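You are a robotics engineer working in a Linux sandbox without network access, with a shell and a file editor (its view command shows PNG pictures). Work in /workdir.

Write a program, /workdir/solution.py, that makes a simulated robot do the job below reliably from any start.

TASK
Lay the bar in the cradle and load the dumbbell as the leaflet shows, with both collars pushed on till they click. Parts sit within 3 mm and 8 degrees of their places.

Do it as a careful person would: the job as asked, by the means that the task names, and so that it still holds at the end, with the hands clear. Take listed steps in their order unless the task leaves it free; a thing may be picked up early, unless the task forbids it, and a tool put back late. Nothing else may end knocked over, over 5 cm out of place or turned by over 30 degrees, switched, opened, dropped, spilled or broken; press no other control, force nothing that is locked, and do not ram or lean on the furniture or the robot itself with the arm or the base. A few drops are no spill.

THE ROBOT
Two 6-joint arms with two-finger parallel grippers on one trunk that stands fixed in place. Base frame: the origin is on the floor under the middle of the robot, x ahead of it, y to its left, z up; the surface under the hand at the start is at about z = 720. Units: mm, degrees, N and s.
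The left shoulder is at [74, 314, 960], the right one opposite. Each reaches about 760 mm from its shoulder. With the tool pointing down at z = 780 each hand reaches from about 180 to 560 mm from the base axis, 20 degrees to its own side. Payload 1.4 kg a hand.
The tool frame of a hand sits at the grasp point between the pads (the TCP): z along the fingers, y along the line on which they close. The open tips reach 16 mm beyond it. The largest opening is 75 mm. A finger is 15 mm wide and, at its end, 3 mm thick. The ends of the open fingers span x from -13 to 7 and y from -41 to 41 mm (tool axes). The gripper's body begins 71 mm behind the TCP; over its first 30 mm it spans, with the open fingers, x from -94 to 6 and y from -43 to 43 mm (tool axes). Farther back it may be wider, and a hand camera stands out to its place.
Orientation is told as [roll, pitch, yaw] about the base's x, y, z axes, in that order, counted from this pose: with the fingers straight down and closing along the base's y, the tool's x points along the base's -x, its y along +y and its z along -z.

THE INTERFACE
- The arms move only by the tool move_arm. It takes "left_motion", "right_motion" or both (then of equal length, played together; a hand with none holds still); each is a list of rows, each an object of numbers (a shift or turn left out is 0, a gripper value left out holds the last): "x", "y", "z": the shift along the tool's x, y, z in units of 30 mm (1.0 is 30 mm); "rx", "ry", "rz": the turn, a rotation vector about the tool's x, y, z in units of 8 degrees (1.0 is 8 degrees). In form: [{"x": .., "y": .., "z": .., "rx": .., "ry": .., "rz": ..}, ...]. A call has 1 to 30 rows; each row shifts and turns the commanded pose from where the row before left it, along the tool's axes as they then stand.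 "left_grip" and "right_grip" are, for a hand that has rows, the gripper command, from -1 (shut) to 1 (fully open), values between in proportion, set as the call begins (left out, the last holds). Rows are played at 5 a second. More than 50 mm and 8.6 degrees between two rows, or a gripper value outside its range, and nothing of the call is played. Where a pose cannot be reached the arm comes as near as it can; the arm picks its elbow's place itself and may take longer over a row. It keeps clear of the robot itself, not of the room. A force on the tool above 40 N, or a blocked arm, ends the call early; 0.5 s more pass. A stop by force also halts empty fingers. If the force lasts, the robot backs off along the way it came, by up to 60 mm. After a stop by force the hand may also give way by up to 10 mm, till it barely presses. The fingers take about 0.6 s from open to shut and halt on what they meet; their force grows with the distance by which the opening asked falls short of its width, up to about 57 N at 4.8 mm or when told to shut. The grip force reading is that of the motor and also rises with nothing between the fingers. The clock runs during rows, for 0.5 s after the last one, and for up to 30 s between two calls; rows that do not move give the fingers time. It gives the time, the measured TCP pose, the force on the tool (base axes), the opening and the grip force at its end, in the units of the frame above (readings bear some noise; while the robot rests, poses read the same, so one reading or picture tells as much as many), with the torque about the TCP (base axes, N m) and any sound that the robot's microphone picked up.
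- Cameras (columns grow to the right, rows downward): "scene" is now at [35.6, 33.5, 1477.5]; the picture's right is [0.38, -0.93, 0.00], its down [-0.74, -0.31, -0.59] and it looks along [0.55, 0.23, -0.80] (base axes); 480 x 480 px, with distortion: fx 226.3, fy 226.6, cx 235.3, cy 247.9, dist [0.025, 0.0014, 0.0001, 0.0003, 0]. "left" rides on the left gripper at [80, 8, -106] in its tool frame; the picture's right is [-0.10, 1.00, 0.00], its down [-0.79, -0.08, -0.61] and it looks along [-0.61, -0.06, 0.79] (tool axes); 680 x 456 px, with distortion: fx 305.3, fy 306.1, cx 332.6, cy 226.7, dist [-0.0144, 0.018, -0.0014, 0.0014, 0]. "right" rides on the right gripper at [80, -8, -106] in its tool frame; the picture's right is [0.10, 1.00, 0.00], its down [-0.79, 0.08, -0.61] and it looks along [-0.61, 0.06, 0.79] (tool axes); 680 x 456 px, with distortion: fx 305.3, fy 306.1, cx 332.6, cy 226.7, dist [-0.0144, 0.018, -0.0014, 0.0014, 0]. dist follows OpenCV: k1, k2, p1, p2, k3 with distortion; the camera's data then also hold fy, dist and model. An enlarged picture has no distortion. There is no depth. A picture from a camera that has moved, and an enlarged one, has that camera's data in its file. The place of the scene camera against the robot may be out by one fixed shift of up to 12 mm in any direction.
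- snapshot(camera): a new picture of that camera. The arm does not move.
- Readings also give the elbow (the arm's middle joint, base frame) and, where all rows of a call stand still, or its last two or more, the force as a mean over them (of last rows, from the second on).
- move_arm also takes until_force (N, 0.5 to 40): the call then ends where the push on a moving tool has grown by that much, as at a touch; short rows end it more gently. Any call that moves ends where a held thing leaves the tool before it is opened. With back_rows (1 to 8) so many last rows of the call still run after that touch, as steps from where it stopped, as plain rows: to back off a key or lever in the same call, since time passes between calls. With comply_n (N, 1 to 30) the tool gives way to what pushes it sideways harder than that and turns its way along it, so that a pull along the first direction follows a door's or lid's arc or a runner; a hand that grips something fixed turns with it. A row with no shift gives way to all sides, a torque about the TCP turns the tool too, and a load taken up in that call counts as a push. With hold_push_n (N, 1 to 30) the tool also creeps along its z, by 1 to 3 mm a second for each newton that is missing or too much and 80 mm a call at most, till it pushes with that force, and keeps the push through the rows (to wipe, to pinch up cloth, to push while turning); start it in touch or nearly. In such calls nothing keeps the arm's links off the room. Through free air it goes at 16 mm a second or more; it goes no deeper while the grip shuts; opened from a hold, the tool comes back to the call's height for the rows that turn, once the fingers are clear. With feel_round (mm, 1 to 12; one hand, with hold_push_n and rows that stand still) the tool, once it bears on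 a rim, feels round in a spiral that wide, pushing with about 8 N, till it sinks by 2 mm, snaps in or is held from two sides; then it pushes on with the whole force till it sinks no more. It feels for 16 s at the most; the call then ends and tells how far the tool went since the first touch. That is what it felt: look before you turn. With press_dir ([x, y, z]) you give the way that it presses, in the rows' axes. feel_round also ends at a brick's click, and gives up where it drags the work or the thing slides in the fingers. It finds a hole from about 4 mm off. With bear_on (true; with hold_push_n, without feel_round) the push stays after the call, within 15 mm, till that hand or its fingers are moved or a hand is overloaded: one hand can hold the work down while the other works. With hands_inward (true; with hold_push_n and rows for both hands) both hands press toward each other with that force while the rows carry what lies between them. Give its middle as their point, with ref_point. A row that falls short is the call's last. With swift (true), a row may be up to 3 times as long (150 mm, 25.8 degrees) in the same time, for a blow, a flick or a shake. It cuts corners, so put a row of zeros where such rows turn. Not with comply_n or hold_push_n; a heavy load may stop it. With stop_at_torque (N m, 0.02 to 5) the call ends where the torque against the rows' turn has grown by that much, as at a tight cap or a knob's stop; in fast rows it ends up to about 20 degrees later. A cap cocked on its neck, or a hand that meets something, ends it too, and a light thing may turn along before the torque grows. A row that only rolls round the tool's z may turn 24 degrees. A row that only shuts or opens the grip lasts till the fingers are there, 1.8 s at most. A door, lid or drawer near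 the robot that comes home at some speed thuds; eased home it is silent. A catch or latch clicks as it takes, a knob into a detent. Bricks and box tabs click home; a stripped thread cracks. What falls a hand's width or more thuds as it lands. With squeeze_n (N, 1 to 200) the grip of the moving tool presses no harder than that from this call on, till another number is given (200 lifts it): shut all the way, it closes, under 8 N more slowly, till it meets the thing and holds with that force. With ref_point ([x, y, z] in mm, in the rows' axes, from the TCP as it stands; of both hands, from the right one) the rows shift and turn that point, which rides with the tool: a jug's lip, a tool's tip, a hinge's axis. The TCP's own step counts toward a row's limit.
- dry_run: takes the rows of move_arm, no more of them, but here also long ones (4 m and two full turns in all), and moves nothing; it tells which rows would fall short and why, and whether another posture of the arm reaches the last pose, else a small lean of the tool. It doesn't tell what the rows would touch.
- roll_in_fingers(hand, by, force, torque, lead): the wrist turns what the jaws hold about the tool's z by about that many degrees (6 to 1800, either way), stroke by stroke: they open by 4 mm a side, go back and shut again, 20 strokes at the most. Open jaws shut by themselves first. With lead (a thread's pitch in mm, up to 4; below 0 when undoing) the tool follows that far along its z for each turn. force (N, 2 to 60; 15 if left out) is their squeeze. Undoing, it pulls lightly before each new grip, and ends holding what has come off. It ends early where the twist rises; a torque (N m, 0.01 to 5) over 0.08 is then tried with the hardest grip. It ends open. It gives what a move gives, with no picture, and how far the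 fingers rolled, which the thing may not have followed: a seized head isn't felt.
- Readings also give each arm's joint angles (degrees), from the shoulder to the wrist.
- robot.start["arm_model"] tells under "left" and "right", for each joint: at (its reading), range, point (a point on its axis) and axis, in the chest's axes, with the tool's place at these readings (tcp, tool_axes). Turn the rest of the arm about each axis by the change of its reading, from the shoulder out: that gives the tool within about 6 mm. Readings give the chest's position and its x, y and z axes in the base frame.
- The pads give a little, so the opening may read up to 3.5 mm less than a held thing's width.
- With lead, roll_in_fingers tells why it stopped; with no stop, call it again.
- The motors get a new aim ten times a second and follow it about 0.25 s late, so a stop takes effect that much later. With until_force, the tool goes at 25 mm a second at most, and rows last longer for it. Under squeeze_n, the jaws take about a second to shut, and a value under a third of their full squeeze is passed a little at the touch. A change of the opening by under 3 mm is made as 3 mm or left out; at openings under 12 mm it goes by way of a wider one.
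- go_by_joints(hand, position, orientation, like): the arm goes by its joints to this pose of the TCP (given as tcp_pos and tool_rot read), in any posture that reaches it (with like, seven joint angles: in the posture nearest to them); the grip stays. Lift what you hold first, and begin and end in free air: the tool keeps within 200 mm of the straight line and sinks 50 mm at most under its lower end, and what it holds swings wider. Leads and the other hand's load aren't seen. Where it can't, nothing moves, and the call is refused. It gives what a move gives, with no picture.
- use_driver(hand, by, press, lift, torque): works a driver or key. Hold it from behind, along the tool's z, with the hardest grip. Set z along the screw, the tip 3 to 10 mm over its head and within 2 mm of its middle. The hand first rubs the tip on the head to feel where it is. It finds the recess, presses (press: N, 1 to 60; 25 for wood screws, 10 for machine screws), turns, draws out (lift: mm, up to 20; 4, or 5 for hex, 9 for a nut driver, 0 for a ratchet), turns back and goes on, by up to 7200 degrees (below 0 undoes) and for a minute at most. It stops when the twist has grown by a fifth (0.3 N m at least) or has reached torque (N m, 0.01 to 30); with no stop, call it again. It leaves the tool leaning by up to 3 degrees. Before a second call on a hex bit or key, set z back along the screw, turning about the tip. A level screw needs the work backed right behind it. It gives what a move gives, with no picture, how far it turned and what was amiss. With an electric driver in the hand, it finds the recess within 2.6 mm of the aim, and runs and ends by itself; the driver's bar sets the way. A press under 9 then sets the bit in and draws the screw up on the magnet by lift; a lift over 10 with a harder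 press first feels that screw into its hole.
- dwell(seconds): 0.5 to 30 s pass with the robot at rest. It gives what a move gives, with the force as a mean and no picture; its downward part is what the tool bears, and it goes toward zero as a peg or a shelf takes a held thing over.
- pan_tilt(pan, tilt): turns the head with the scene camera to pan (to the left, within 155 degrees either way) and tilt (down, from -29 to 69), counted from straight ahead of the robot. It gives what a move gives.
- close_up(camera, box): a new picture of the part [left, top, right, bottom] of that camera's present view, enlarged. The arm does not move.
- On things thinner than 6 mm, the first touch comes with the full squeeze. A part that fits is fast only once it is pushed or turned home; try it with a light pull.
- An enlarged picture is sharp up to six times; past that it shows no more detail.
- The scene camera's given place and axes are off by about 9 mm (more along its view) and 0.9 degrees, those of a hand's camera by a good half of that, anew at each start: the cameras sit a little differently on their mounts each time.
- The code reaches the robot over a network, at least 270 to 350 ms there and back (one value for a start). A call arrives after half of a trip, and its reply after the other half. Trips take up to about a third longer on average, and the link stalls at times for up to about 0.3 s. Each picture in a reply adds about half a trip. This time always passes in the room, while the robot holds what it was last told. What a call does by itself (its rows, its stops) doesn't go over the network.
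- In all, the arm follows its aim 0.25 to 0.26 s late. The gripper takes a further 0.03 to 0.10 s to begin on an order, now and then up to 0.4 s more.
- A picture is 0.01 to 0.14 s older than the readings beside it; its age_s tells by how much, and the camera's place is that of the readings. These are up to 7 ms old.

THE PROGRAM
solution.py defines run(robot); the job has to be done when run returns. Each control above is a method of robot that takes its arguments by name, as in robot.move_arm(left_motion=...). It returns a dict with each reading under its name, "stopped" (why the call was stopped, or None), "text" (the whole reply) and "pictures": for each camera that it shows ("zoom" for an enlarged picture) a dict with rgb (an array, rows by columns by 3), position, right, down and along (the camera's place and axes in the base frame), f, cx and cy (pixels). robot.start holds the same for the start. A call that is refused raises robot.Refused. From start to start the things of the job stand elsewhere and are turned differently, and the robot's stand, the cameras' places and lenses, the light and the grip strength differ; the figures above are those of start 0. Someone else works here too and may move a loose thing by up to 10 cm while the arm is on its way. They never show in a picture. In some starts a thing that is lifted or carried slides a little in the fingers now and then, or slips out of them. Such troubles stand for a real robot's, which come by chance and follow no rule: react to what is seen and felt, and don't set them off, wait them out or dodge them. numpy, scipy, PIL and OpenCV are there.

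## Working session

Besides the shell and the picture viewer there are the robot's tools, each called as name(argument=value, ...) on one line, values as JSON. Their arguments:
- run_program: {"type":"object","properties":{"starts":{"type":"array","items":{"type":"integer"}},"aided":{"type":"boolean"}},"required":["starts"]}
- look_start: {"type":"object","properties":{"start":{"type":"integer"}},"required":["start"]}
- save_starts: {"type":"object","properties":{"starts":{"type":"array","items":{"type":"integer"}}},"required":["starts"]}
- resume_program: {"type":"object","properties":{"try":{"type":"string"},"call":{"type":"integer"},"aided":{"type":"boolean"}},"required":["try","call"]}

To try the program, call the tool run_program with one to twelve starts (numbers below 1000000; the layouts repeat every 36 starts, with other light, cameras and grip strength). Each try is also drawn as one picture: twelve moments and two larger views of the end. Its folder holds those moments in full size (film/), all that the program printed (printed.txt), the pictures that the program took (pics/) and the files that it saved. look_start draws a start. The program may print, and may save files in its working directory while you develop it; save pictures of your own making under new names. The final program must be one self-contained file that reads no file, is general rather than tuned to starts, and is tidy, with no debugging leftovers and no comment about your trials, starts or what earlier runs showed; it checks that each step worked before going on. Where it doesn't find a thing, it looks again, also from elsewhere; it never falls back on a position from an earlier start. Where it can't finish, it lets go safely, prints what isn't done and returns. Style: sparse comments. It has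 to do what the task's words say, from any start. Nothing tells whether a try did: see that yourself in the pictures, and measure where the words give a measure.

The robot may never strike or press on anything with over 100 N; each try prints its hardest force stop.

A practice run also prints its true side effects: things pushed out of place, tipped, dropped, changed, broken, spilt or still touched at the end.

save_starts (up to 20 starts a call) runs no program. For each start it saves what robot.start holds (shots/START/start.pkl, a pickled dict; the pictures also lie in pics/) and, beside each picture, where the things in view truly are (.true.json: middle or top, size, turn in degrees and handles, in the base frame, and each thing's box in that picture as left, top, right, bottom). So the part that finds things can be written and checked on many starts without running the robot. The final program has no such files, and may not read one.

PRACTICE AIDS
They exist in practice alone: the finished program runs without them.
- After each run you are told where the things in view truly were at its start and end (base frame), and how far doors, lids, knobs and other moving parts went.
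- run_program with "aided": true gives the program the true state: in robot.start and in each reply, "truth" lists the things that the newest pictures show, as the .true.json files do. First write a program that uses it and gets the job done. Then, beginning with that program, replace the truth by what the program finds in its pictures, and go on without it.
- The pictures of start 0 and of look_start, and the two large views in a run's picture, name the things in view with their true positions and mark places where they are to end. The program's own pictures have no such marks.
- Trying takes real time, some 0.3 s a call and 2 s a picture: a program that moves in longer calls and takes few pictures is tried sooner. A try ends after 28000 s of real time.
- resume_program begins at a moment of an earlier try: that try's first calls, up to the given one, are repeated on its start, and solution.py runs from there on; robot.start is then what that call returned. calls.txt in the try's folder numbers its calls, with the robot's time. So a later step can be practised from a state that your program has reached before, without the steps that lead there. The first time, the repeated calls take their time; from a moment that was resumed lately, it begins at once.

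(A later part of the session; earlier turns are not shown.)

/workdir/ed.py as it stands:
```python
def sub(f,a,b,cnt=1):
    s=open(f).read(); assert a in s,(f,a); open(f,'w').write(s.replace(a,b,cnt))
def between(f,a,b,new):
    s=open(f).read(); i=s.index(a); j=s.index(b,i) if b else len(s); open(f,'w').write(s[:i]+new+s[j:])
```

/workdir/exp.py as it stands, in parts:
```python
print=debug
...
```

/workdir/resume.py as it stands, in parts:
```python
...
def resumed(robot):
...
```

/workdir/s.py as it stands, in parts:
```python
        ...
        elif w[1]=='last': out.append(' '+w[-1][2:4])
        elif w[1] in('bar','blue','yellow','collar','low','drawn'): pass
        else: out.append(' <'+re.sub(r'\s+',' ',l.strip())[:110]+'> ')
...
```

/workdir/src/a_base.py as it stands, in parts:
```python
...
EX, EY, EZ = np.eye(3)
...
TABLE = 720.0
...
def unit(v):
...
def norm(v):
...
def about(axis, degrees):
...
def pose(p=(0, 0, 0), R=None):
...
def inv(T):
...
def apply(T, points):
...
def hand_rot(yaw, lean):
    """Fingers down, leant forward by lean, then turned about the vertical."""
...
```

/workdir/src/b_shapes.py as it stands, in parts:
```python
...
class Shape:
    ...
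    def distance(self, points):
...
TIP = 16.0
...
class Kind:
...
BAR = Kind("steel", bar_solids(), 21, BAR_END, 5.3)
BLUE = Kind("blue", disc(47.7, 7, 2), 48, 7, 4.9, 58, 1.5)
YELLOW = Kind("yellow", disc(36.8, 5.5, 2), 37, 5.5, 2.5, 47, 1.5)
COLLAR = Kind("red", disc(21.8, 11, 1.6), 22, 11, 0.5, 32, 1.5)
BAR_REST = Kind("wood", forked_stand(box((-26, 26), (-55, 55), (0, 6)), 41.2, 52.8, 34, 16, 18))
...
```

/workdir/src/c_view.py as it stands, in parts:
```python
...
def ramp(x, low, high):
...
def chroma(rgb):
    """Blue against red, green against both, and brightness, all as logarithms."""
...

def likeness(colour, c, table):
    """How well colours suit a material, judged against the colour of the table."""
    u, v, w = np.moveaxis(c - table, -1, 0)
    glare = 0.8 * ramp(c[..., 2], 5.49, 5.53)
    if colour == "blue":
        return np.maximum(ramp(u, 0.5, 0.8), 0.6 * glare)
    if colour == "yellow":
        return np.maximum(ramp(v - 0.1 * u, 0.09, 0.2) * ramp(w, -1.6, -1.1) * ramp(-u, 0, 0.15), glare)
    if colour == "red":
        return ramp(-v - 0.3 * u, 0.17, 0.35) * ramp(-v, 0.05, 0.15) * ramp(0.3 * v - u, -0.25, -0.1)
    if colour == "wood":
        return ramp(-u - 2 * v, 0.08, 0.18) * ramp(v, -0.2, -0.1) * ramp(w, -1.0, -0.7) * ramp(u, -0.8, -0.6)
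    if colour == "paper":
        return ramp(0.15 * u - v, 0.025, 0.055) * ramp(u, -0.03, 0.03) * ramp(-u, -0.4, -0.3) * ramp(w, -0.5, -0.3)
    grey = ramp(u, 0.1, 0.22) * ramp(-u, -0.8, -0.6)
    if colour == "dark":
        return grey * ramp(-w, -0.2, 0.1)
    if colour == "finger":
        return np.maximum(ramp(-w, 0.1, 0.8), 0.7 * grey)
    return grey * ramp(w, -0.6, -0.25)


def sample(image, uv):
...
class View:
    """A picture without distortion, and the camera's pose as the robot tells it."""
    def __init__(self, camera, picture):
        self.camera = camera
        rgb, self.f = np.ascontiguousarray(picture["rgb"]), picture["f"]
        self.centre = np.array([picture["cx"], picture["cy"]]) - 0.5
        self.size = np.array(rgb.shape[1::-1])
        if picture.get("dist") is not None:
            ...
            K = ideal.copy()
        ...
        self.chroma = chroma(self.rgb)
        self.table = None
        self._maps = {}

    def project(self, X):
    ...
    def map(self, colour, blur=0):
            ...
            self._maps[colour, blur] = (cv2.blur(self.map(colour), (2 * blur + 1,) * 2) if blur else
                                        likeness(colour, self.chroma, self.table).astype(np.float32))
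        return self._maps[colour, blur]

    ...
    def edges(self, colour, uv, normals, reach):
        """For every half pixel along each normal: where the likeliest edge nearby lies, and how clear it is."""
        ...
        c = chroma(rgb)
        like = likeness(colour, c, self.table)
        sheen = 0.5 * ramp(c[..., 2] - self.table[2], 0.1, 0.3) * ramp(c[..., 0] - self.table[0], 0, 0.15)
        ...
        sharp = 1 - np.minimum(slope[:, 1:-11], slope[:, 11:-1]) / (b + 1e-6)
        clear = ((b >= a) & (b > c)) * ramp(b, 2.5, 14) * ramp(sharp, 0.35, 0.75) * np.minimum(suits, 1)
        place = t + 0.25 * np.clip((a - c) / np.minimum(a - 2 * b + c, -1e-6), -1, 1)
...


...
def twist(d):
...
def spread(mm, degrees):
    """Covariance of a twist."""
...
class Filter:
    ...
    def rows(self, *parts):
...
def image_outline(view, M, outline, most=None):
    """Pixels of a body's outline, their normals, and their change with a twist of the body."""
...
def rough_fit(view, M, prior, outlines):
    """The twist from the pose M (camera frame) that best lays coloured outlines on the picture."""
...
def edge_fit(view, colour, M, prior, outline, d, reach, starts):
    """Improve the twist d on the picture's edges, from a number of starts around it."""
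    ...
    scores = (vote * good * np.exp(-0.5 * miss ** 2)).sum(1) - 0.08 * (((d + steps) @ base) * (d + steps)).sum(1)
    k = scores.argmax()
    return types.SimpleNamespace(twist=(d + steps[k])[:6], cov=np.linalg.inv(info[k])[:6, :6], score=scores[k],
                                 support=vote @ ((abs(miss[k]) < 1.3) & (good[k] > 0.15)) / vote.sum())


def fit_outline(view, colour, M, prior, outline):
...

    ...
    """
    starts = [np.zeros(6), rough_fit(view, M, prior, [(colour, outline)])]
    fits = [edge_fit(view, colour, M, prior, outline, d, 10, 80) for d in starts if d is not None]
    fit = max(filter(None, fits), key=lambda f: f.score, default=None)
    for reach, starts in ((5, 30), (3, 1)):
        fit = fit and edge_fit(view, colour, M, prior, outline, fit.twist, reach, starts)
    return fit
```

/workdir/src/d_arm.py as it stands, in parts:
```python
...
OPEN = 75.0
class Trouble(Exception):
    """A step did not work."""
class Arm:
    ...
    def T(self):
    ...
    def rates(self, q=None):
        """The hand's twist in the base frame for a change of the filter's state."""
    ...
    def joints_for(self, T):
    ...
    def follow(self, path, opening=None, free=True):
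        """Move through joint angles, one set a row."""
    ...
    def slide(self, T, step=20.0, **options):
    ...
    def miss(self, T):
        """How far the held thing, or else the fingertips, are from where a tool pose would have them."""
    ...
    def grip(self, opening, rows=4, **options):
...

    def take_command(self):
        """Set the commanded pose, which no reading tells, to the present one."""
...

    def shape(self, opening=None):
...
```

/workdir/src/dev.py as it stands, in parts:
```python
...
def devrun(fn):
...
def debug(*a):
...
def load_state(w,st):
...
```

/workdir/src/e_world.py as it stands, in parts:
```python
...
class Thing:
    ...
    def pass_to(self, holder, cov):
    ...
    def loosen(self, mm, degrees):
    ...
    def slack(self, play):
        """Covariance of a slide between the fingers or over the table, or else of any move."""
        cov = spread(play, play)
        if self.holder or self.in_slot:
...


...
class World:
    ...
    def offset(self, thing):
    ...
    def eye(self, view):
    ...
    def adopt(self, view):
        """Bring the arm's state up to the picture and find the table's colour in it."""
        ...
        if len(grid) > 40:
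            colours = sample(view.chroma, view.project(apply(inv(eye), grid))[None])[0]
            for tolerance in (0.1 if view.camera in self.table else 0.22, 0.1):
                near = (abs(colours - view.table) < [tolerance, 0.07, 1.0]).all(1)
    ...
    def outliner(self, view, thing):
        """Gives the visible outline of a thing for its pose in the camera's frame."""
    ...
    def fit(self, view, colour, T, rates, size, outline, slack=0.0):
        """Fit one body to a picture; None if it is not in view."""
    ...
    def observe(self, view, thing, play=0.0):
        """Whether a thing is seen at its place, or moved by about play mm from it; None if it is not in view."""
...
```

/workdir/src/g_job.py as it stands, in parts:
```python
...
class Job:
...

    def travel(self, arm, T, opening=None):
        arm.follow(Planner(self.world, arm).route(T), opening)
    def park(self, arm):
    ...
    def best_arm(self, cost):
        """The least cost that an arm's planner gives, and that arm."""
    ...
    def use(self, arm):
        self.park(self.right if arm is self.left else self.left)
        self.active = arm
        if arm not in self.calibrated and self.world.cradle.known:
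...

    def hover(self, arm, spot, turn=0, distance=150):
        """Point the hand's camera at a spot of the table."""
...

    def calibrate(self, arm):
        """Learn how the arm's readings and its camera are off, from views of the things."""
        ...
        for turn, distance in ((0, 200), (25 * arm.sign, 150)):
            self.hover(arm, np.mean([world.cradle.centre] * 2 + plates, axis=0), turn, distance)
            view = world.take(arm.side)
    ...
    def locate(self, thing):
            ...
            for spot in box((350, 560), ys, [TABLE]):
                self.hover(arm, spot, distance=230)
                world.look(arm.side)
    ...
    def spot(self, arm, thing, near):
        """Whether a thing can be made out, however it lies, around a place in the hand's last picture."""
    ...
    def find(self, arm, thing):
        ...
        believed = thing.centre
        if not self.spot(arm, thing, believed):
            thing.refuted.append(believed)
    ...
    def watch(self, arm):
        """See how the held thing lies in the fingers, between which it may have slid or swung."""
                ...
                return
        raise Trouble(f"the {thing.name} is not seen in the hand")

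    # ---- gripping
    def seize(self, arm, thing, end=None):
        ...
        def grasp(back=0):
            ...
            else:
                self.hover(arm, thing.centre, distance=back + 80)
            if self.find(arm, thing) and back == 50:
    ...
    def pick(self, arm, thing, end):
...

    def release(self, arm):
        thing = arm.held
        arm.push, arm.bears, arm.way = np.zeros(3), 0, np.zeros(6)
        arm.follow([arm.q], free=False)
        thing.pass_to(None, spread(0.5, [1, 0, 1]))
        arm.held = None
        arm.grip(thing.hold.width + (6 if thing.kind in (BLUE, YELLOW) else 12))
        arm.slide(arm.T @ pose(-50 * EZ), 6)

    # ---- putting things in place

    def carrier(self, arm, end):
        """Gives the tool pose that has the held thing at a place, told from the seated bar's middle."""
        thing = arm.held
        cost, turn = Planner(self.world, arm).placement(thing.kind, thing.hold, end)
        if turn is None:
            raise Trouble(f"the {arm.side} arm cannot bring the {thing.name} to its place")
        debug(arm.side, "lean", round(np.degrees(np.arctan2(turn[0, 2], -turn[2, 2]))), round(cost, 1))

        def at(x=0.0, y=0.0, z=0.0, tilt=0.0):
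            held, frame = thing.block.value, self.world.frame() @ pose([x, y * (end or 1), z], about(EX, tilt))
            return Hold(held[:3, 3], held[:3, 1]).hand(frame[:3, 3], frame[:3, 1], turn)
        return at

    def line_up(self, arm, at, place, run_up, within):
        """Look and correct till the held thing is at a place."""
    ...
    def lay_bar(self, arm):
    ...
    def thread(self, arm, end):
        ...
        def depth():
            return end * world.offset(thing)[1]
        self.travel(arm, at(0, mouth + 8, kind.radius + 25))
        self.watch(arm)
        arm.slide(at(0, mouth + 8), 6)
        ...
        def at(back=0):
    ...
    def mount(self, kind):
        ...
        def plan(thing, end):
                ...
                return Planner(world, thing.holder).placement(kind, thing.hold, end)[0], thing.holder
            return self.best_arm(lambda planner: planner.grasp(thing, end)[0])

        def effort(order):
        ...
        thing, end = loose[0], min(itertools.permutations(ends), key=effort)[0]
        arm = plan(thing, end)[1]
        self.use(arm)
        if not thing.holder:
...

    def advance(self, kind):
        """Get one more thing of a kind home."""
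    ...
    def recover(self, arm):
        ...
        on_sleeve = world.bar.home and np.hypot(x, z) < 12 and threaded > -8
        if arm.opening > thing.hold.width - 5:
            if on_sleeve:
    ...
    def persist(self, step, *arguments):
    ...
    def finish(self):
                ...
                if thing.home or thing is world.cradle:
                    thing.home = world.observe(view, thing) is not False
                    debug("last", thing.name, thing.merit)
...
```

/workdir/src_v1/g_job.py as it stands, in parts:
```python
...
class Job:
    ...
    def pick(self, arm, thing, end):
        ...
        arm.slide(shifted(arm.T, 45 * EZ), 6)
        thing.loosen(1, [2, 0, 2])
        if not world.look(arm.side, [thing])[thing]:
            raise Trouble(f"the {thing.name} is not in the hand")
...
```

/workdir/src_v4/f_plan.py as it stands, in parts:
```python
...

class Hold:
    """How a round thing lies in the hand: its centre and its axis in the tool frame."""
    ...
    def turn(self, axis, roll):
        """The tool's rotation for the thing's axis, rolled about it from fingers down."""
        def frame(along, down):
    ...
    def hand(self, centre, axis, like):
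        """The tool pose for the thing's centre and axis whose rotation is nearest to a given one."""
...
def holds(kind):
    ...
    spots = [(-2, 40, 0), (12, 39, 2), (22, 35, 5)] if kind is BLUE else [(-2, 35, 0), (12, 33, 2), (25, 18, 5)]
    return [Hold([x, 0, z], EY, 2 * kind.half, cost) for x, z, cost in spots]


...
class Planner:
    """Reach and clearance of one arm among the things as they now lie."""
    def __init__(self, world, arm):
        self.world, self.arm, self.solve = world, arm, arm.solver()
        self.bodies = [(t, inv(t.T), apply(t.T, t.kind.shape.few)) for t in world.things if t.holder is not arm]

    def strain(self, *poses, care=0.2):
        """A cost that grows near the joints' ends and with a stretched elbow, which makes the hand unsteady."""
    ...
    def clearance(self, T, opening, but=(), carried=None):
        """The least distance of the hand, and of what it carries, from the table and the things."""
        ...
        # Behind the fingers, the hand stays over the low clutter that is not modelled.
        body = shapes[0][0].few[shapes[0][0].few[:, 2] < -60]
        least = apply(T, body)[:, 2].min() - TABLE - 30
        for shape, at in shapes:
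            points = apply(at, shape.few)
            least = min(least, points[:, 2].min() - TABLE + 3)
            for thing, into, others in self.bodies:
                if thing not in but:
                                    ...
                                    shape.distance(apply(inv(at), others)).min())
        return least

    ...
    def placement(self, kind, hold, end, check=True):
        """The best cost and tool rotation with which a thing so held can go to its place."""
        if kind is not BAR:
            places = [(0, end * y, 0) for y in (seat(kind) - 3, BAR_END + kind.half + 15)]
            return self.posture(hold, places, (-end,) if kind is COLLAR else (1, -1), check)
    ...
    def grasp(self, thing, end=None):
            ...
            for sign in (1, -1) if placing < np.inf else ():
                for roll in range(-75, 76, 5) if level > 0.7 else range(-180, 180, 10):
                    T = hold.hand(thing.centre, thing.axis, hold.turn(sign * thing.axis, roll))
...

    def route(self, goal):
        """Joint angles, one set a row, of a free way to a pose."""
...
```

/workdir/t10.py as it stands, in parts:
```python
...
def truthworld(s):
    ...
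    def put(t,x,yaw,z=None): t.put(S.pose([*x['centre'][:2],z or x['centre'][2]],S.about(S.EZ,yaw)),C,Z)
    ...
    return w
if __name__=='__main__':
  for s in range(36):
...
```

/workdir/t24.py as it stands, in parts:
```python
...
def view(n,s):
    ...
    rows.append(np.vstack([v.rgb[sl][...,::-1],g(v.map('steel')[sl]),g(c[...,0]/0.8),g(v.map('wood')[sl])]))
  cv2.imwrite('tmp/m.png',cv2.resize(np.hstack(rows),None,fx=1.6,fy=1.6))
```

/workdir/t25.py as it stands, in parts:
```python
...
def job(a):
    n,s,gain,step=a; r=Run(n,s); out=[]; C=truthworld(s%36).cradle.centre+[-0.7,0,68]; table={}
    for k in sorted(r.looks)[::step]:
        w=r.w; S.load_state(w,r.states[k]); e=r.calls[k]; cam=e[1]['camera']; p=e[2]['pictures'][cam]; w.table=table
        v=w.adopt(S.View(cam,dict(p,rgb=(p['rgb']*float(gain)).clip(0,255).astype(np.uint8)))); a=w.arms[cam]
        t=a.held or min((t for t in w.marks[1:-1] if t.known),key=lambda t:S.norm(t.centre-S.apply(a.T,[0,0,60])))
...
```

```bash
cd /workdir && python3 - <<'E'
from ed import *
f='src/c_view.py'
sub(f,'''def likeness(colour, c, table):
    """How well colours suit a material, judged against the colour of the table."""''','''def likeness(colour, c, table, gloss):
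    """How well colours suit a material, judged against the colour of the table. Pure white counts as gloss."""''')
sub(f,"glare = 0.8 * ramp(","glare = gloss * ramp(")
sub(f,"        self.table = None\n","        self.gloss = 0.8 * ramp((self.rgb[..., 1] > 240).mean(), 0.16, 0.06)\n        self.table = None\n")
sub(f,"likeness(colour, self.chroma, self.table).astype(np.float32))","np.float32(likeness(colour, self.chroma, self.table, self.gloss)))")
sub(f,"like = likeness(colour, c, self.table)","like = likeness(colour, c, self.table, self.gloss)")
f='src/e_world.py'
sub(f,'''            colours = sample(view.chroma, view.project(apply(inv(eye), grid))[None])[0]
''','''            colours = sample(view.rgb, view.project(apply(inv(eye), grid))[None])[0]
            colours = chroma(colours[colours.max(1) < 250])
''')
sub('t25.py',"n,s,gain,step=a;","n,s,gain,step,*more=a; blur,noise=(more+[0,0])[:2];")
sub('t25.py',"(p['rgb']*float(gain))","((cv2.GaussianBlur(p['rgb'],(0,0),blur) if blur else p['rgb'])*np.array(gain,float)+np.random.randn(456,680,3)*noise)")
E
./build.sh; export OMP_NUM_THREADS=1 OPENBLAS_NUM_THREADS=1; time python3 t25.py 33:88:1:1 33:73:2:3 33:79:2:3 33:90:2.2:3 33:85:1:2 33:85:1.3:2 33:85:1.6:2 33:85:1:2:1.2 33:85:1:2:0:10 33:85:0.4:2:0.8:4 33:85:[1.15,1,0.85]:2 33:85:[0.85,1,1.15]:2 33:85:[1,1.1,1]:2 33:85:[1,0.9,1]:2
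```

```text
(33, 88, 1, 1) 24 sat 0.31 mean 190 cradleF 0 barF 9 err 1.69 lost [(79, 'blu', 45), (83, 'blu', 52), (87, 'blu', 47), (99, 'blu', 46)] big [(91, 'blu', 3.2)]
(33, 73, 2, 3) 24 sat 0.23 mean 183 cradleF 0 barF 1 err 2.51 lost [] big [(159, 'col', 3.0), (230, 'yel', 25.4)]
(33, 79, 2, 3) 24 sat 0.32 mean 193 cradleF 0 barF 4 err 1.44 lost [] big [(46, 'blu', 4.1)]
(33, 90, 2.2, 3) 23 sat 0.41 mean 202 cradleF 1 barF 5 err 1.59 lost [(21, 'bar', 61), (91, 'yel', 57), (134, 'yel', 47)] big [(219, 'yel', 5.5)]
(33, 85, 1, 2) 35 sat 0.01 mean 123 cradleF 0 barF 0 err 1.32 lost [] big [(182, 'col', 3.8), (212, 'col', 3.6)]
(33, 85, 1.3, 2) 35 sat 0.14 mean 153 cradleF 0 barF 0 err 1.38 lost [] big [(182, 'col', 4.0), (212, 'col', 3.6)]
(33, 85, 1.6, 2) 35 sat 0.22 mean 176 cradleF 0 barF 3 err 1.37 lost [(60, 'blu', 54), (134, 'yel', 62), (142, 'blu', 61), (232, 'yel', 62)] big [(182, 'col', 3.6), (212, 'col', 3.6)]
(33, 85, 1, 2, 1.2) 35 sat 0.01 mean 123 cradleF 0 barF 0 err 1.33 lost [] big [(182, 'col', 3.6), (212, 'col', 3.6)]
(33, 85, 1, 2, 0, 10) 35 sat 0.01 mean 123 cradleF 0 barF 0 err 1.33 lost [] big [(182, 'col', 3.8), (212, 'col', 3.6)]
(33, 85, 0.4, 2, 0.8, 4) 35 sat 0.00 mean 49 cradleF 7 barF 6 err 1.39 lost [(13, 'bar', 64), (18, 'bar', 61), (31, 'bar', 60), (68, 'blu', 55), (75, 'blu', 56), (118, 'yel', 55), (202, 'yel', 56)] big [(182, 'col', 3.7), (212, 'col', 3.6)]
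(33, 85, [1.15, 1, 0.85], 2) 35 sat 0.00 mean 122 cradleF 0 barF 0 err 1.34 lost [] big [(182, 'col', 3.9), (212, 'col', 3.6)]
(33, 85, [0.85, 1, 1.15], 2) 35 sat 0.00 mean 122 cradleF 0 barF 0 err 1.35 lost [] big [(182, 'col', 3.7), (212, 'col', 3.6)]
(33, 85, [1, 1.1, 1], 2) 35 sat 0.01 mean 127 cradleF 0 barF 0 err 1.32 lost [] big [(182, 'col', 3.8), (212, 'col', 3.6)]
(33, 85, [1, 0.9, 1], 2) 35 sat 0.00 mean 119 cradleF 0 barF 0 err 1.35 lost [] big [(182, 'col', 3.8), (212, 'col', 3.6)]
real	0m58.673s
user	1m49.682s
sys	0m1.139s
```

```bash
cd /workdir && cat > t26.py <<'E'
import sys; from rp import *
ims=[]
for a in sys.argv[1:]:
    n,s,k,gain=map(eval,a.split(':')); r=Run(n,s); w=r.w; S.load_state(w,r.states[k]); e=r.calls[k]; cam=e[1]['camera']; p=e[2]['pictures'][cam]; w.table={}
    v=w.adopt(S.View(cam,dict(p,rgb=(p['rgb']*float(gain)).clip(0,255).astype(np.uint8)))); a=w.arms[cam]
    t=a.held or min((t for t in w.marks[1:-1] if t.known),key=lambda t:S.norm(t.centre-S.apply(a.T,[0,0,60])))
    w.observe(v,w.cradle); body=v,t.kind.colour,t.T,t.rates(),t.kind.shape.radius,w.outliner(v,t)
    fs=[w.fit(*body,t.slack(p)) for p in (0,5,12)]; print(v.table,v.gloss,[(round(f.score,1),round(f.support,2),f.twist[:3].round(1)) for f in fs])
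    uv,nm,_=S.image_outline(v,S.inv(w.eye(v))@t.T@S.twist(fs[1].twist),w.outliner(v,t)); off,cl=v.edges(t.kind.colour,uv,nm,3)
    c=((uv.max(0)+uv.min(0))/2).astype(int).clip(110,None); b=np.r_[c-[40,110],c+[40,110]]; sc=4
    im=cv2.resize(v.rgb.astype(np.uint8)[b[1]:b[3],b[0]:b[2],::-1],None,fx=sc,fy=sc,interpolation=cv2.INTER_CUBIC)
    for p,o,g in zip(uv,off[:,6],cl[:,6]): cv2.circle(im,tuple(((p+.5-b[:2])*sc).astype(int)),1,(0,200,0) if g>.15 and abs(o)<1.3 else (0,0,255) if g>.15 else (255,0,255),-1)
    ims.append(im)
cv2.imwrite('tmp/m.png',np.hstack(ims))
E
python3 t26.py 33:88:79:1 33:85:60:1.6 33:85:134:1.6 33:90:134:2.2
```

```text
[-0.33  0.06  5.38] 0.0 [(np.float64(2.0), np.float64(0.46), array([ 0.3, -0.2, -0.2])), (np.float64(1.9), np.float64(0.51), array([ 1.6, -0.1,  1.6])), (np.float64(2.1), np.float64(0.55), array([ 0.9, -0.1,  1.5]))]
[-0.15  0.07  5.34] 0.0 [(np.float64(2.5), np.float64(0.58), array([ 0.3,  0.2, -0. ])), (np.float64(2.5), np.float64(0.56), array([ 0.4,  0.2, -0.2])), (np.float64(2.4), np.float64(0.48), array([ 3. , -0.2, -0.2]))]
[-0.13  0.07  5.19] 0.0 [(np.float64(2.7), np.float64(0.63), array([-0.2, -0.3, -0. ])), (np.float64(2.7), np.float64(0.62), array([-0.6, -0.2,  0.5])), (np.float64(2.7), np.float64(0.61), array([-1.1, -0.2,  1.2]))]
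[-0.33  0.07  5.31] 0.0 [(np.float64(2.0), np.float64(0.5), array([-0.2, -0.2, -0.2])), (np.float64(1.9), np.float64(0.48), array([-0.2, -0.4,  1.2])), (np.float64(2.1), np.float64(0.67), array([  8.3,   1. , -22.8]))]
```

View /workdir/tmp/m.png

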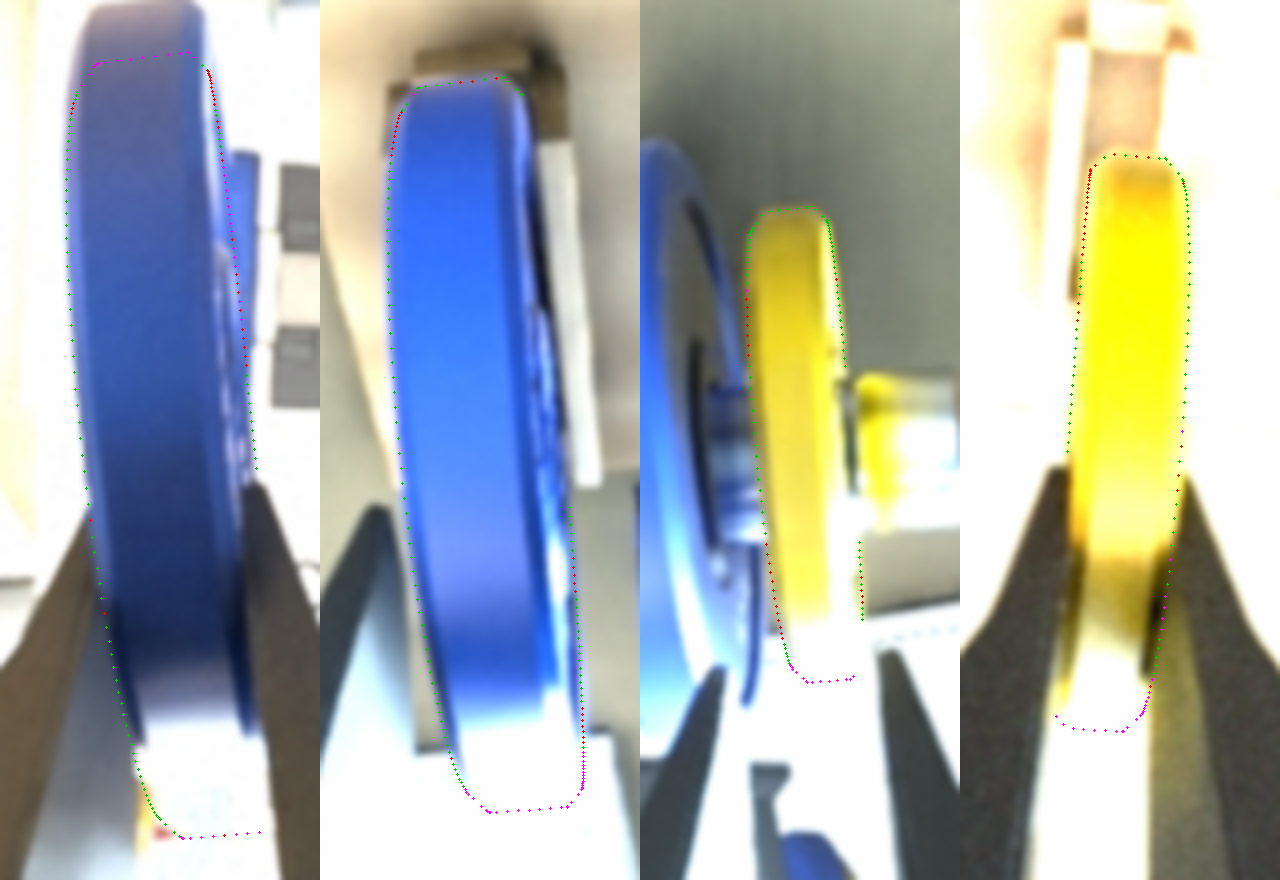

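```bash
cd /workdir && python3 - <<'E'
from ed import *
f='src/c_view.py'
sub(f,"        self.table = None\n","        self.light = min(1.0, self.rgb.mean() / 105)\n        self.table = None\n")
sub(f,"ramp(b, 2.5, 14)","ramp(b / self.light, 2.5, 14)")
sub(f,'''    k = scores.argmax()
''','''    k = scores.argmax()
    found = (abs(miss[k]) < 1.3) & (good[k] > 0.15)
    washed_out = sample(view.rgb, (uv + normals * (J @ steps[k])[:, None])[None])[0].min(1) > 235
''')
sub(f,"support=vote @ ((abs(miss[k]) < 1.3) & (good[k] > 0.15)) / vote.sum())","support=vote @ found / (vote @ np.where(washed_out & ~found, 0.2, 1)))")
sub(f,'''    starts = [np.zeros(6), rough_fit(view, M, prior, [(colour, outline)])]
    fits = [edge_fit(view, colour, M, prior, outline, d, 10, 80) for d in starts if d is not None]
    fit = max(filter(None, fits), key=lambda f: f.score, default=None)
    for reach, starts in ((5, 30), (3, 1)):
        fit = fit and edge_fit(view, colour, M, prior, outline, fit.twist, reach, starts)
    return fit
''','''    improve = functools.partial(edge_fit, view, colour, M, prior, outline)
    rough = rough_fit(view, M, prior, [(colour, outline)])
    fits = [improve(np.zeros(6), 10, 80), improve(np.zeros(6), 26, 200), rough is not None and improve(rough, 10, 80)]
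    fit = max(filter(None, [improve(f.twist, 5, 30) for f in fits if f]), key=lambda f: f.score, default=None)
    return fit and improve(fit.twist, 3, 1)
''')
f='src/e_world.py'
sub(f,'''        """Covariance of a slide between the fingers or over the table, or else of any move."""
''','''        """Covariance of a slide along the sleeve, between the fingers or over the table, or else of any move."""
        if self.end:
            return spread([0, play, 0], 0)
''')
E
./build.sh; export OMP_NUM_THREADS=1 OPENBLAS_NUM_THREADS=1; time python3 t25.py 33:88:1:1 33:73:2:3 33:79:2:3 33:90:2.2:3 33:85:1:2 33:85:1.6:2 33:85:0.4:2:0.8:4 33:73:1:2 33:74:1:2 33:78:1:2 33:81:1:2 33:87:1:2 33:91:1:2 33:79:1:2
```

```text
(33, 88, 1, 1) 24 sat 0.31 mean 190 cradleF 0 barF 0 err 1.53 lost [(79, 'blu', 52), (83, 'blu', 58), (87, 'blu', 58), (99, 'blu', 54)] big []
(33, 73, 2, 3) 24 sat 0.23 mean 183 cradleF 0 barF 0 err 1.47 lost [] big [(159, 'col', 3.0)]
(33, 79, 2, 3) 24 sat 0.32 mean 193 cradleF 0 barF 1 err 1.43 lost [] big [(46, 'blu', 4.1)]
(33, 90, 2.2, 3) 23 sat 0.41 mean 202 cradleF 0 barF 0 err 1.45 lost [(134, 'yel', 57)] big []
(33, 85, 1, 2) 35 sat 0.01 mean 123 cradleF 0 barF 0 err 1.33 lost [] big [(182, 'col', 3.8), (212, 'col', 3.6)]
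(33, 85, 1.6, 2) 35 sat 0.22 mean 176 cradleF 0 barF 0 err 1.38 lost [] big [(182, 'col', 3.6), (212, 'col', 3.6)]
(33, 85, 0.4, 2, 0.8, 4) 35 sat 0.00 mean 49 cradleF 0 barF 0 err 1.33 lost [] big [(182, 'col', 3.9), (212, 'col', 3.6)]
(33, 73, 1, 2) 35 sat 0.00 mean 111 cradleF 0 barF 0 err 1.36 lost [] big [(159, 'col', 3.0), (168, 'col', 3.8)]
(33, 74, 1, 2) 35 sat 0.00 mean 111 cradleF 0 barF 0 err 1.33 lost [] big [(202, 'col', 4.3)]
(33, 78, 1, 2) 36 sat 0.00 mean 107 cradleF 0 barF 0 err 1.42 lost [] big [(100, 'yel', 3.2)]
(33, 81, 1, 2) 34 sat 0.00 mean 86 cradleF 1 barF 1 err 1.55 lost [] big [(53, 'blu', 3.8), (204, 'col', 3.1)]
(33, 87, 1, 2) 34 sat 0.00 mean 111 cradleF 0 barF 0 err 1.26 lost [] big []
(33, 91, 1, 2) 39 sat 0.03 mean 114 cradleF 0 barF 0 err 1.73 lost [] big [(86, 'blu', 3.9), (91, 'blu', 5.0), (97, 'blu', 3.8), (105, 'blu', 3.9), (109, 'blu', 4.3), (159, 'yel', 3.9)]
(33, 79, 1, 2) 35 sat 0.01 mean 116 cradleF 0 barF 0 err 1.26 lost [] big [(46, 'blu', 3.2)]
real	1m28.591s
user	2m49.674s
sys	0m0.862s
```

```bash
cd /workdir && python3 t26.py 33:88:79:1 33:91:91:1 33:91:105:1; python3 show.py 033 91 66 112 l
```

```text
[-0.33  0.06  5.38] 0.0 [(np.float64(2.0), np.float64(0.54), array([ 0.3, -0.2, -0.2])), (np.float64(2.0), np.float64(0.6), array([0.3, 0. , 2. ])), (np.float64(2.0), np.float64(0.57), array([0.4, 0. , 2.2]))]
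[-0.25  0.06  4.83] 0.5712796697626419 [(np.float64(4.1), np.float64(0.9), array([-0.1,  0.1,  0.3])), (np.float64(4.1), np.float64(0.87), array([-0.2,  0.1,  0.5])), (np.float64(4.1), np.float64(0.9), array([-0.2,  0.1,  0.5]))]
[-0.24  0.06  4.82] 0.6079153766769866 [(np.float64(4.0), np.float64(0.9), array([ 0. ,  0.1, -0.1])), (np.float64(4.0), np.float64(0.9), array([ 0.1,  0.1, -0.1])), (np.float64(4.0), np.float64(0.89), array([ 0.,  0., -0.]))]
67 LOOK cra82 blu96 yel93 yel91 col97 bar90 | 
69 LOOK cra82 blu98 yel80 yel94 col94 bar83 | 
72 LOOK cra90 blu99 yel70 yel70 col96 | blu[-138.  198.  -10.] e[-0.6  0.4  0.4]
75 LOOK cra95 blu83 blu100 yel64 yel89 col98 bar100 | blu[-135.  197.   32.] e[0.  0.  1.3]
77 LOOK cra80 blu88 blu99 bar86 | blu[ -4. 138.  73.] e[ 1.  -0.2 -0.6]
82 LOOK cra78 blu91 blu77 bar92 | blu[ -6. 131.  -2.] e[ 0.3  0.1 -0.7]
86 LOOK cra80 blu192 blu78 bar93 | blu[ -6. 131.  -5.] e[ 2.3  0.3 -3.4]
89 LOOK cra81 blu91 blu87 bar94 | blu[ -5. 130.   2.] e[ 2.5  0.3 -3.3]
91 LOOK cra80 blu90 blu95 bar92 | bar[-1.  1.  0.] e[-0.3  0.5 -0.7] blu[ -6. 128.   3.] e[ 3.   0.1 -4.4]
93 LOOK cra80 blu90 blu88 bar91 | bar[-1.  0.  0.] e[-0.3  0.9 -0.6] blu[ -3. 125.   2.] e[ 2.3  0.5 -4.4]
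97 LOOK cra79 blu91 blu90 bar92 | blu[ -7. 128.   0.] e[ 2.1  0.4 -3.5]
101 LOOK cra78 blu91 blu87 bar91 | blu[ -6. 130.   0.] e[ 2.7  0.4 -3.9]
105 LOOK cra78 blu90 blu86 bar92 | blu[ -2. 128.   1.] e[ 2.6  0.9 -3.3]
107 LOOK cra80 blu90 blu85 bar92 | bar[-1.  0.  0.] e[-0.3  0.6 -0.6] blu[ -2. 124.   1.] e[ 2.3  0.9 -3.4]
109 LOOK cra76 blu87 blu95 bar92 | bar[-1.  0.  0.] e[-0.3  0.7 -0.6] blu[ -2. 110.   0.] e[ 2.3  0.1 -4. ]
```

View /workdir/tmp/m.png

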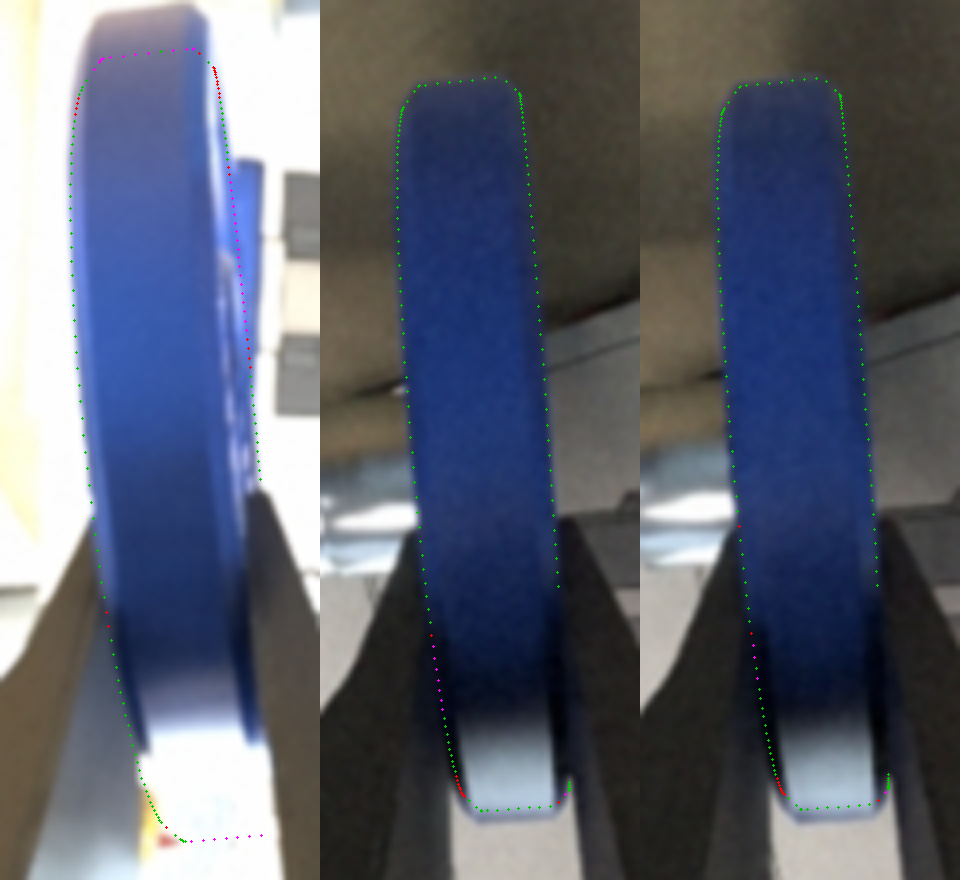

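```bash
cd /workdir && python3 - <<'E'
from ed import *
f='src/g_job.py'
between(f,"    def hover(","    def calibrate(",'''    def hover(self, arm, spot, distance=150, turn=0, least_lean=0):
        """Point the hand's camera at a spot of the table."""
        middle, planner = np.r_[spot[:2], TABLE + 30], Planner(self.world, arm)
        heading = np.degrees(np.arctan2(*(middle - arm.chain.point[0])[1::-1]))
        options = []
        for swing, lean, more in itertools.product((0, 1), range(least_lean, 66, 5), range(0, 400, 25)):
            yaw = heading if swing else heading / 2 + turn
            T = pose(middle, hand_rot(yaw, lean)) @ pose(-(distance + more) * EZ)
            options.append((planner.strain(T) + 5 * swing + lean / 50 + more / 10, T))
        free = (T for _, T in sorted(options, key=first) if planner.clearance(T, OPEN) > 12)
        self.travel(arm, next(free, arm.T), OPEN)

''')
sub(f,"plates, axis=0), turn, distance)","plates, axis=0), distance, turn, 30)")
sub(f,"distance=230","230"); sub(f,"distance=back + 80","back + 80")
sub(f,'''        raise Trouble(f"the {thing.name} is not seen in the hand")
''','''        debug("unseen")
        if not arm.holds():
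            raise Trouble(f"the {thing.name} is no longer in the hand")
''')
sub(f,"        if arm.opening > thing.hold.width - 5:","        if arm.holds():")
sub('src/d_arm.py',"    def take_command(",'''    def holds(self):
        return self.opening > self.held.hold.width - 5

    def take_command(''')
sub(f,"                    thing.home = world.observe(view, thing) is not False","                    thing.loosen(1, [2, 0, 2])\n                    thing.home = world.observe(view, thing) is not False")
# handover
sub(f,"        self.park(self.right if arm is self.left else self.left)\n","        self.park(self.other(arm))\n")
sub(f,"    def travel(self",'''    def other(self, arm):
        return self.right if arm is self.left else self.left

    def travel(self''')
sub(f,"        if not self.spot(arm, thing, believed):","        if not thing.holder and not self.spot(arm, thing, believed):")
between(f,"    def release(","    # ---- putting",'''    def release(self, arm):
        thing = arm.held
        arm.push, arm.bears, arm.way = np.zeros(3), 0, np.zeros(6)
        arm.follow([arm.q], free=False)
        if thing.holder is arm:
            thing.pass_to(None, spread(0.5, [1, 0, 1]))
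        arm.held = None
        arm.grip(arm.opening + (6 if arm.opening < 20 and not thing.holder else 12))
        arm.slide(arm.T @ pose(-50 * EZ), 6)

    def hand_over(self, giver, end):
        """Pass a plate to the other hand, which takes it by its faces."""
        thing, taker = giver.held, self.other(giver)
        self.travel(giver, Planner(self.world, giver).offer(thing.hold))
        self.watch(giver)
        self.active = taker
        self.seize(taker, thing, end if Planner(self.world, taker).grasp(thing, end)[1] else None)
        taker.bears = thing.kind.weight
        taker.follow([taker.q], free=False)
        self.release(giver)
        taker.slide(taker.T @ pose(-40 * EZ), 6)
        self.park(giver)
        self.watch(taker)

''')
sub(f,'''        self.travel(arm, at(0, mouth + 8, kind.radius + 25))
''','''        # The way to the far end leads low past the front of the cradle rather than over the bar.
        planner = Planner(world, arm)
        for y in (-60, 80):
            T = at(-92, y, kind.radius - 10)
            if depth() < y and planner.strain(T) < 15 and planner.clearance(T, arm.opening, carried=thing) > 15:
                self.travel(arm, T)
        self.travel(arm, at(0, mouth + 8, kind.radius + 25))
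''')
sub(f,"            return self.best_arm(lambda planner: planner.grasp(thing, end)[0])\n","            return self.best_arm(lambda planner: planner.fetch(thing, end))\n")
between(f,"        arm = plan(thing, end)[1]\n","    def advance(",'''        cost, arm = plan(thing, end)
        debug("plan", arm.side, end, round(cost))
        if not thing.holder:
            if cost >= DETOUR and self.other(arm) not in self.calibrated:
                self.use(self.other(arm))
            self.use(arm)
            self.pick(arm, thing, end if cost < DETOUR else None)
        for _ in range(2 if kind in PLATES else 0):
            if Planner(world, thing.holder).placement(kind, thing.hold, end)[1] is None:
                self.hand_over(thing.holder, end)
        self.use(thing.holder)
        if kind is BAR:
            self.lay_bar(thing.holder)
        else:
            self.thread(thing.holder, end)

''')
f='src/f_plan.py'
sub('src/b_shapes.py',"COLLAR = Kind(","PLATES = (BLUE, YELLOW)\nCOLLAR = Kind(")
sub(f,"thing.kind in (BLUE, YELLOW)","thing.kind in PLATES")
sub(f,"class Hold:","DETOUR = 200\n\n\nclass Hold:")
sub(f,"    return [Hold([x, 0, z], EY, 2 * kind.half, cost) for x, z, cost in spots]\n",'''    # A plate that lies flat is taken by its hole and its rim.
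    web = kind.radius - 10
    return ([Hold([x, 0, z], EY, 2 * kind.half, cost) for x, z, cost in spots]
            + [Hold([-3, side * (10 + web / 2), TIP - 9 + kind.half], EZ, web, 60) for side in (1, -1)])
''')
sub(f,'''        if kind is not BAR:
            places''','''        if kind in PLATES and hold.along[2]:
            return np.inf, None
        if kind is not BAR:
            places''')
between(f,"        self.bodies = ","    def strain(",'''        bodies = [(t, t.kind.shape, t.T) for t in world.things if t.holder is not arm]
        bodies += [(other, other.shape(), other.T) for other in world.arms.values() if other is not arm]
        self.bodies = [(body, shape, inv(T), apply(T, shape.few)) for body, shape, T in bodies]

''')
between(f,"            for thing, into, others in self.bodies:","        return least",'''            for body, solid, into, others in self.bodies:
                if body not in but:
                    near = apply(into, points)
                    near = near[np.linalg.norm(near, axis=1) < solid.radius + 45]
                    if len(near):
                        least = min(least, solid.distance(near).min(), shape.distance(apply(inv(at), others)).min())
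''')
sub(f,'''        body = shapes[0][0].few[shapes[0][0].few[:, 2] < -60]
        least = apply(T, body)[:, 2].min() - TABLE - 30
''','''        hand = shapes[0][0].few
        least = apply(T, hand[hand[:, 2] < -60])[:, 2].min() - TABLE - 30
''')
sub(f,"    def route(self",'''    def fetch(self, thing, end):
        """The cost of bringing a thing to an end of the bar, of passing it on, or of only going to look at it."""
        cost = self.grasp(thing, end)[0]
        if cost == np.inf and thing.kind in PLATES:
            cost = DETOUR + self.grasp(thing)[0]
        return min(cost, 2 * DETOUR + norm(thing.centre - self.arm.chain.point[0]) / 10)

    def offer(self, hold):
        """The tool pose that holds a plate level between the arms, with the hand on its own side."""
        poses = [hold.hand(np.array([400, 0, 920]), EZ, hold.turn(sign * EZ, roll))
                 for sign in (1, -1) for roll in range(0, 360, 10)]
        return min(poses, key=lambda T: self.strain(T, T @ pose(-50 * EZ)) - self.arm.sign * T[1, 3] / 2)

    def route(self''')
sub('s.py',"'low','drawn')","'low','drawn') or w[1]=='plan' and int(w[-1])<40")
E
./build.sh; cat > t27.py <<'E'
from t10 import *
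for kind in S.PLATES:
  for g,tk in (('left','right'),('right','left')):
    for hi in (0,3,4):
        w=truthworld(12); w.bar.put(w.frame(),S.spread(1,1),w.filter.rows()); w.bar.end=0
        t=w.parts[kind][0]; A,B=w.arms[g],w.arms[tk]; h=S.holds(kind)[hi]
        for a in (A,B): a.q=a.joints_for(S.pose([170, 540 * a.sign, 1000], S.hand_rot(50 * a.sign, 0)))
        T=S.Planner(w,A).offer(h); A.q=A.joints_for(T); A.opening=h.width
        t.put(S.pose([400,0,920],S.about(S.EX,90)),S.spread(1,1),w.filter.rows()); t.pass_to(A,S.spread(1,1)); A.held=t
        P=S.Planner(w,B); t0=time.time(); c,hb,R=P.grasp(t); G=hb.hand(t.centre,t.axis,R)
        print(kind.colour,g,hi,np.degrees(A.q).round(),T[:3,2],'|',round(c,1),hb.at,np.degrees(B.joints_for(G)).round(),R[:,2],round(P.clearance(G,30,[t])),len(P.route(G@S.pose(-80*S.EZ))),round(time.time()-t0,1))
E
python3 t27.py
```

```text
blue left 0 [ 14.  45. 122. -77.  14.  90.] [ 0. -1.  0.] | 16.6 [12.  0. 39.] [ 69.  44. 126. -80. 159. -90.] [ 1.  0. -0.] 14 37 0.7Traceback (most recent call last):
  File "/workdir/t27.py", line 8, in <module>
    T=S.Planner(w,A).offer(h); A.q=A.joints_for(T); A.opening=h.width
                                   ~~~~~~~~~~~~^^^
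  File "/workdir/solution.py", line 654, in joints_for
    raise Trouble(f"the {self.side} arm cannot reach {T[:3, 3].round()}")
solution.Trouble: the left arm cannot reach [403. -29. 906.]
```

```bash
cd /workdir && python3 - <<'E'
from ed import *
between('src/f_plan.py',"    def offer(","    def route(",'''    def offer(self, hold, middle=(400, 0, 900), axis=(1, 1, -1)):
        """The tool pose that holds a plate out between the arms, with the hand on its own side."""
        side = self.arm.sign
        axis = unit(np.multiply(axis, [1, -side, 1]))
        poses = [hold.hand(np.array(middle), axis, hold.turn(sign * axis, roll))
                 for sign in (1, -1) for roll in range(0, 360, 10)]
        return min(poses, key=lambda T: self.strain(T, T @ pose(-50 * EZ)) - side * T[1, 3] / 2)

''')
sub('src/f_plan.py',"if level > 0.7 else","if level > 0.7 and not thing.holder else")
E
./build.sh; cat > t27.py <<'E'
from t10 import *
def test(kind,g,tk,hi,*a,verbose=False):
        w=truthworld(12); w.bar.put(w.frame(),S.spread(1,1),w.filter.rows()); w.bar.end=0
        t=w.parts[kind][0]; A,B=w.arms[g],w.arms[tk]; h=S.holds(kind)[hi]
        for x in (A,B): x.q=x.joints_for(S.pose([170, 540 * x.sign, 1000], S.hand_rot(50 * x.sign, 0)))
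        T=S.Planner(w,A).offer(h,*a); c0=S.Planner(w,A).strain(T,T@S.pose(-50*S.EZ))
        if c0==np.inf: return '   -A-   '
        A.q=A.joints_for(T); A.opening=h.width
        t.put(T@S.pose(h.at,S.about(S.EX,90*h.along[2])),S.spread(1,1),w.filter.rows()); t.pass_to(A,S.spread(1,1)); A.held=t
        P=S.Planner(w,B); c,hb,R=P.grasp(t)
        if not hb: return '   -B-   '
        G=hb.hand(t.centre,t.axis,R)
        if verbose: print(kind.colour,g,hi,np.degrees(A.q).round(),T[:3,2],'|',round(c,1),hb.at,np.degrees(B.joints_for(G)).round(),R[:,2],round(P.clearance(G,30,[t])),len(P.route(G@S.pose(-80*S.EZ))))
        return f'{c0:2.0f}+{c:2.0f}/{P.clearance(G,30,[t]):2.0f} '
if __name__=='__main__':
  for mid in ((350,0,890),(400,0,890),(450,0,890),(500,0,890)):
    for hi in (3,0): print(mid,hi,*[test(S.YELLOW,'left','right',hi,mid,ax) for ax in ((0,1,-1),(.5,1,-1),(1,1,-1),(0,.5,-1),(-.3,1,-1),(0,2,-1),(1,0,.5),(1,0,1))])
E
python3 t27.py
```

```text
(350, 0, 890) 3  0+ 0/10   0+ 0/14   3+ 0/18   1+ 0/10   0+ 2/ 7   0+ 1/ 7     -A-       -A-   
(350, 0, 890) 0  7+ 2/ 6     -A-       -A-       -A-     2+ 0/13     -B-     0+ 1/17   0+ 8/17 
(400, 0, 890) 3  0+ 1/10   0+ 0/10   0+ 1/12   0+ 0/10   0+ 2/10   0+ 2/ 7     -A-       -A-   
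(400, 0, 890) 0    -B-       -A-       -A-    15+ 0/13   1+ 0/13     -B-     0+ 1/17   0+ 1/17 
(450, 0, 890) 3  0+ 2/13   0+ 0/10   0+ 1/12   0+ 1/ 7   0+ 2/10   0+ 2/13     -A-       -A-   
(450, 0, 890) 0  4+ 2/ 6     -A-       -A-     7+ 2/13   0+ 0/13   1+10/ 6   0+ 1/17   0+ 1/17 
(500, 0, 890) 3  0+ 2/10   0+ 2/10   0+ 1/10   2+ 2/ 7   9+ 2/10   0+ 3/10     -A-       -A-   
(500, 0, 890) 0  1+ 5/ 6     -A-       -A-     2+ 3/ 6   0+ 1/13     -B-     0+ 1/17   0+ 0/17 
```

```bash
cd /workdir && python3 - <<'E'
from ed import *
between('src/f_plan.py',"    def offer(","    def route(",'''    def offer(self, hold):
        """The tool pose that holds a plate out between the arms, with the hand on its own side."""
        side = self.arm.sign
        axis = unit((0, -side, -1) if hold.along[2] else (2, 0, 1))
        poses = [hold.hand(np.array([410, 0, TABLE + 195]), axis, hold.turn(sign * axis, roll))
                 for sign in (1, -1) for roll in range(0, 360, 10)]
        return min(poses, key=lambda T: self.strain(T, T @ pose(-50 * EZ)) - side * T[1, 3] / 2)

''')
E
./build.sh; python3 - <<'E'
from t27 import *
for k in S.PLATES:
  for g in (('left','right'),('right','left')):
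    for hi in (0,3,4): r=test(k,*g,hi,verbose=True); '-' in r and print(r)
E
cat > exp1.py <<'E'
def main(robot):
    job=resumed(robot); job.calibrated={job.left}; arm=job.left; world=job.world
    travel=job.travel; n=[0]
    def dropping(a,T,*x):
        n[0]+=1
        if n[0]!=DROP: return travel(a,T,*x)
        path=Planner(world,a).route(T); k=len(path)//3
        a.follow(path[:k]); debug('dropping at',world.offset(a.held)); a.follow(path[k:k+6],opening=a.opening+8); raise Trouble('test drop')
    job.travel=dropping
    for _ in range(1): job.persist(job.advance,YELLOW)
DROP=2
run=devrun(main)
E
python3 resume.py 033 84 93 exp1.py
```

```text
blue left 0 [ 22.  11. 134. -23.  35. -55.] [ 0.15 -0.94 -0.31] | 0.8 [-2.  0. 40.] [ 42.   9. 111.  21.  83. -53.] [ 0.39  0.5  -0.77] 23 24
blue left 3 [ 31.  14. 112.  26.  53. -90.] [ 0.   -0.71 -0.71] | 0.0 [-2.  0. 40.] [21. 30. 88. 43. 49. 29.] [ 0.    0.71 -0.71] 9 24
blue left 4 [22. 33. 91. 36. 49. 19.] [-0.   -0.71 -0.71] | 0.0 [-2.  0. 40.] [21. 30. 88. 43. 49. 29.] [ 0.    0.71 -0.71] 24 24
blue right 0 [ 22.  11. 134. -23.  35. -55.] [ 0.15  0.94 -0.31] | 0.8 [-2.  0. 40.] [ 42.   9. 111.  21.  83. -53.] [ 0.39 -0.5  -0.77] 23 24
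blue right 3 [22. 33. 91. 36. 49. 19.] [ 0.    0.71 -0.71] | 0.0 [-2.  0. 40.] [21. 30. 88. 43. 49. 29.] [-0.   -0.71 -0.71] 24 24
blue right 4 [ 31.  14. 112.  26.  53. -90.] [-0.    0.71 -0.71] | 0.0 [-2.  0. 40.] [21. 30. 88. 43. 49. 29.] [-0.   -0.71 -0.71] 9 24
yellow left 0 [ 23.  12. 133. -24.  36. -54.] [ 0.15 -0.94 -0.31] | 0.8 [-2.  0. 35.] [ 42.  10. 111.  21.  83. -53.] [ 0.39  0.5  -0.77] 17 24
yellow left 3 [ 31.  15. 111.  27.  53. -89.] [ 0.   -0.71 -0.71] | 1.4 [-2.  0. 35.] [22. 30. 88. 42. 49. 30.] [ 0.    0.71 -0.71] 7 24
yellow left 4 [22. 33. 90. 36. 49. 20.] [-0.   -0.71 -0.71] | 0.0 [-2.  0. 35.] [22. 30. 88. 42. 49. 30.] [ 0.    0.71 -0.71] 19 24
yellow right 0 [ 23.  12. 133. -24.  36. -54.] [ 0.15  0.94 -0.31] | 0.8 [-2.  0. 35.] [ 42.  10. 111.  21.  83. -53.] [ 0.39 -0.5  -0.77] 17 24
yellow right 3 [22. 33. 90. 36. 49. 20.] [ 0.    0.71 -0.71] | 0.0 [-2.  0. 35.] [22. 30. 88. 42. 49. 30.] [-0.   -0.71 -0.71] 19 24
yellow right 4 [ 31.  15. 111.  26.  53. -89.] [-0.    0.71 -0.71] | 1.6 [-2.  0. 35.] [22. 30. 88. 42. 49. 30.] [-0.   -0.71 -0.71] 7 24
```

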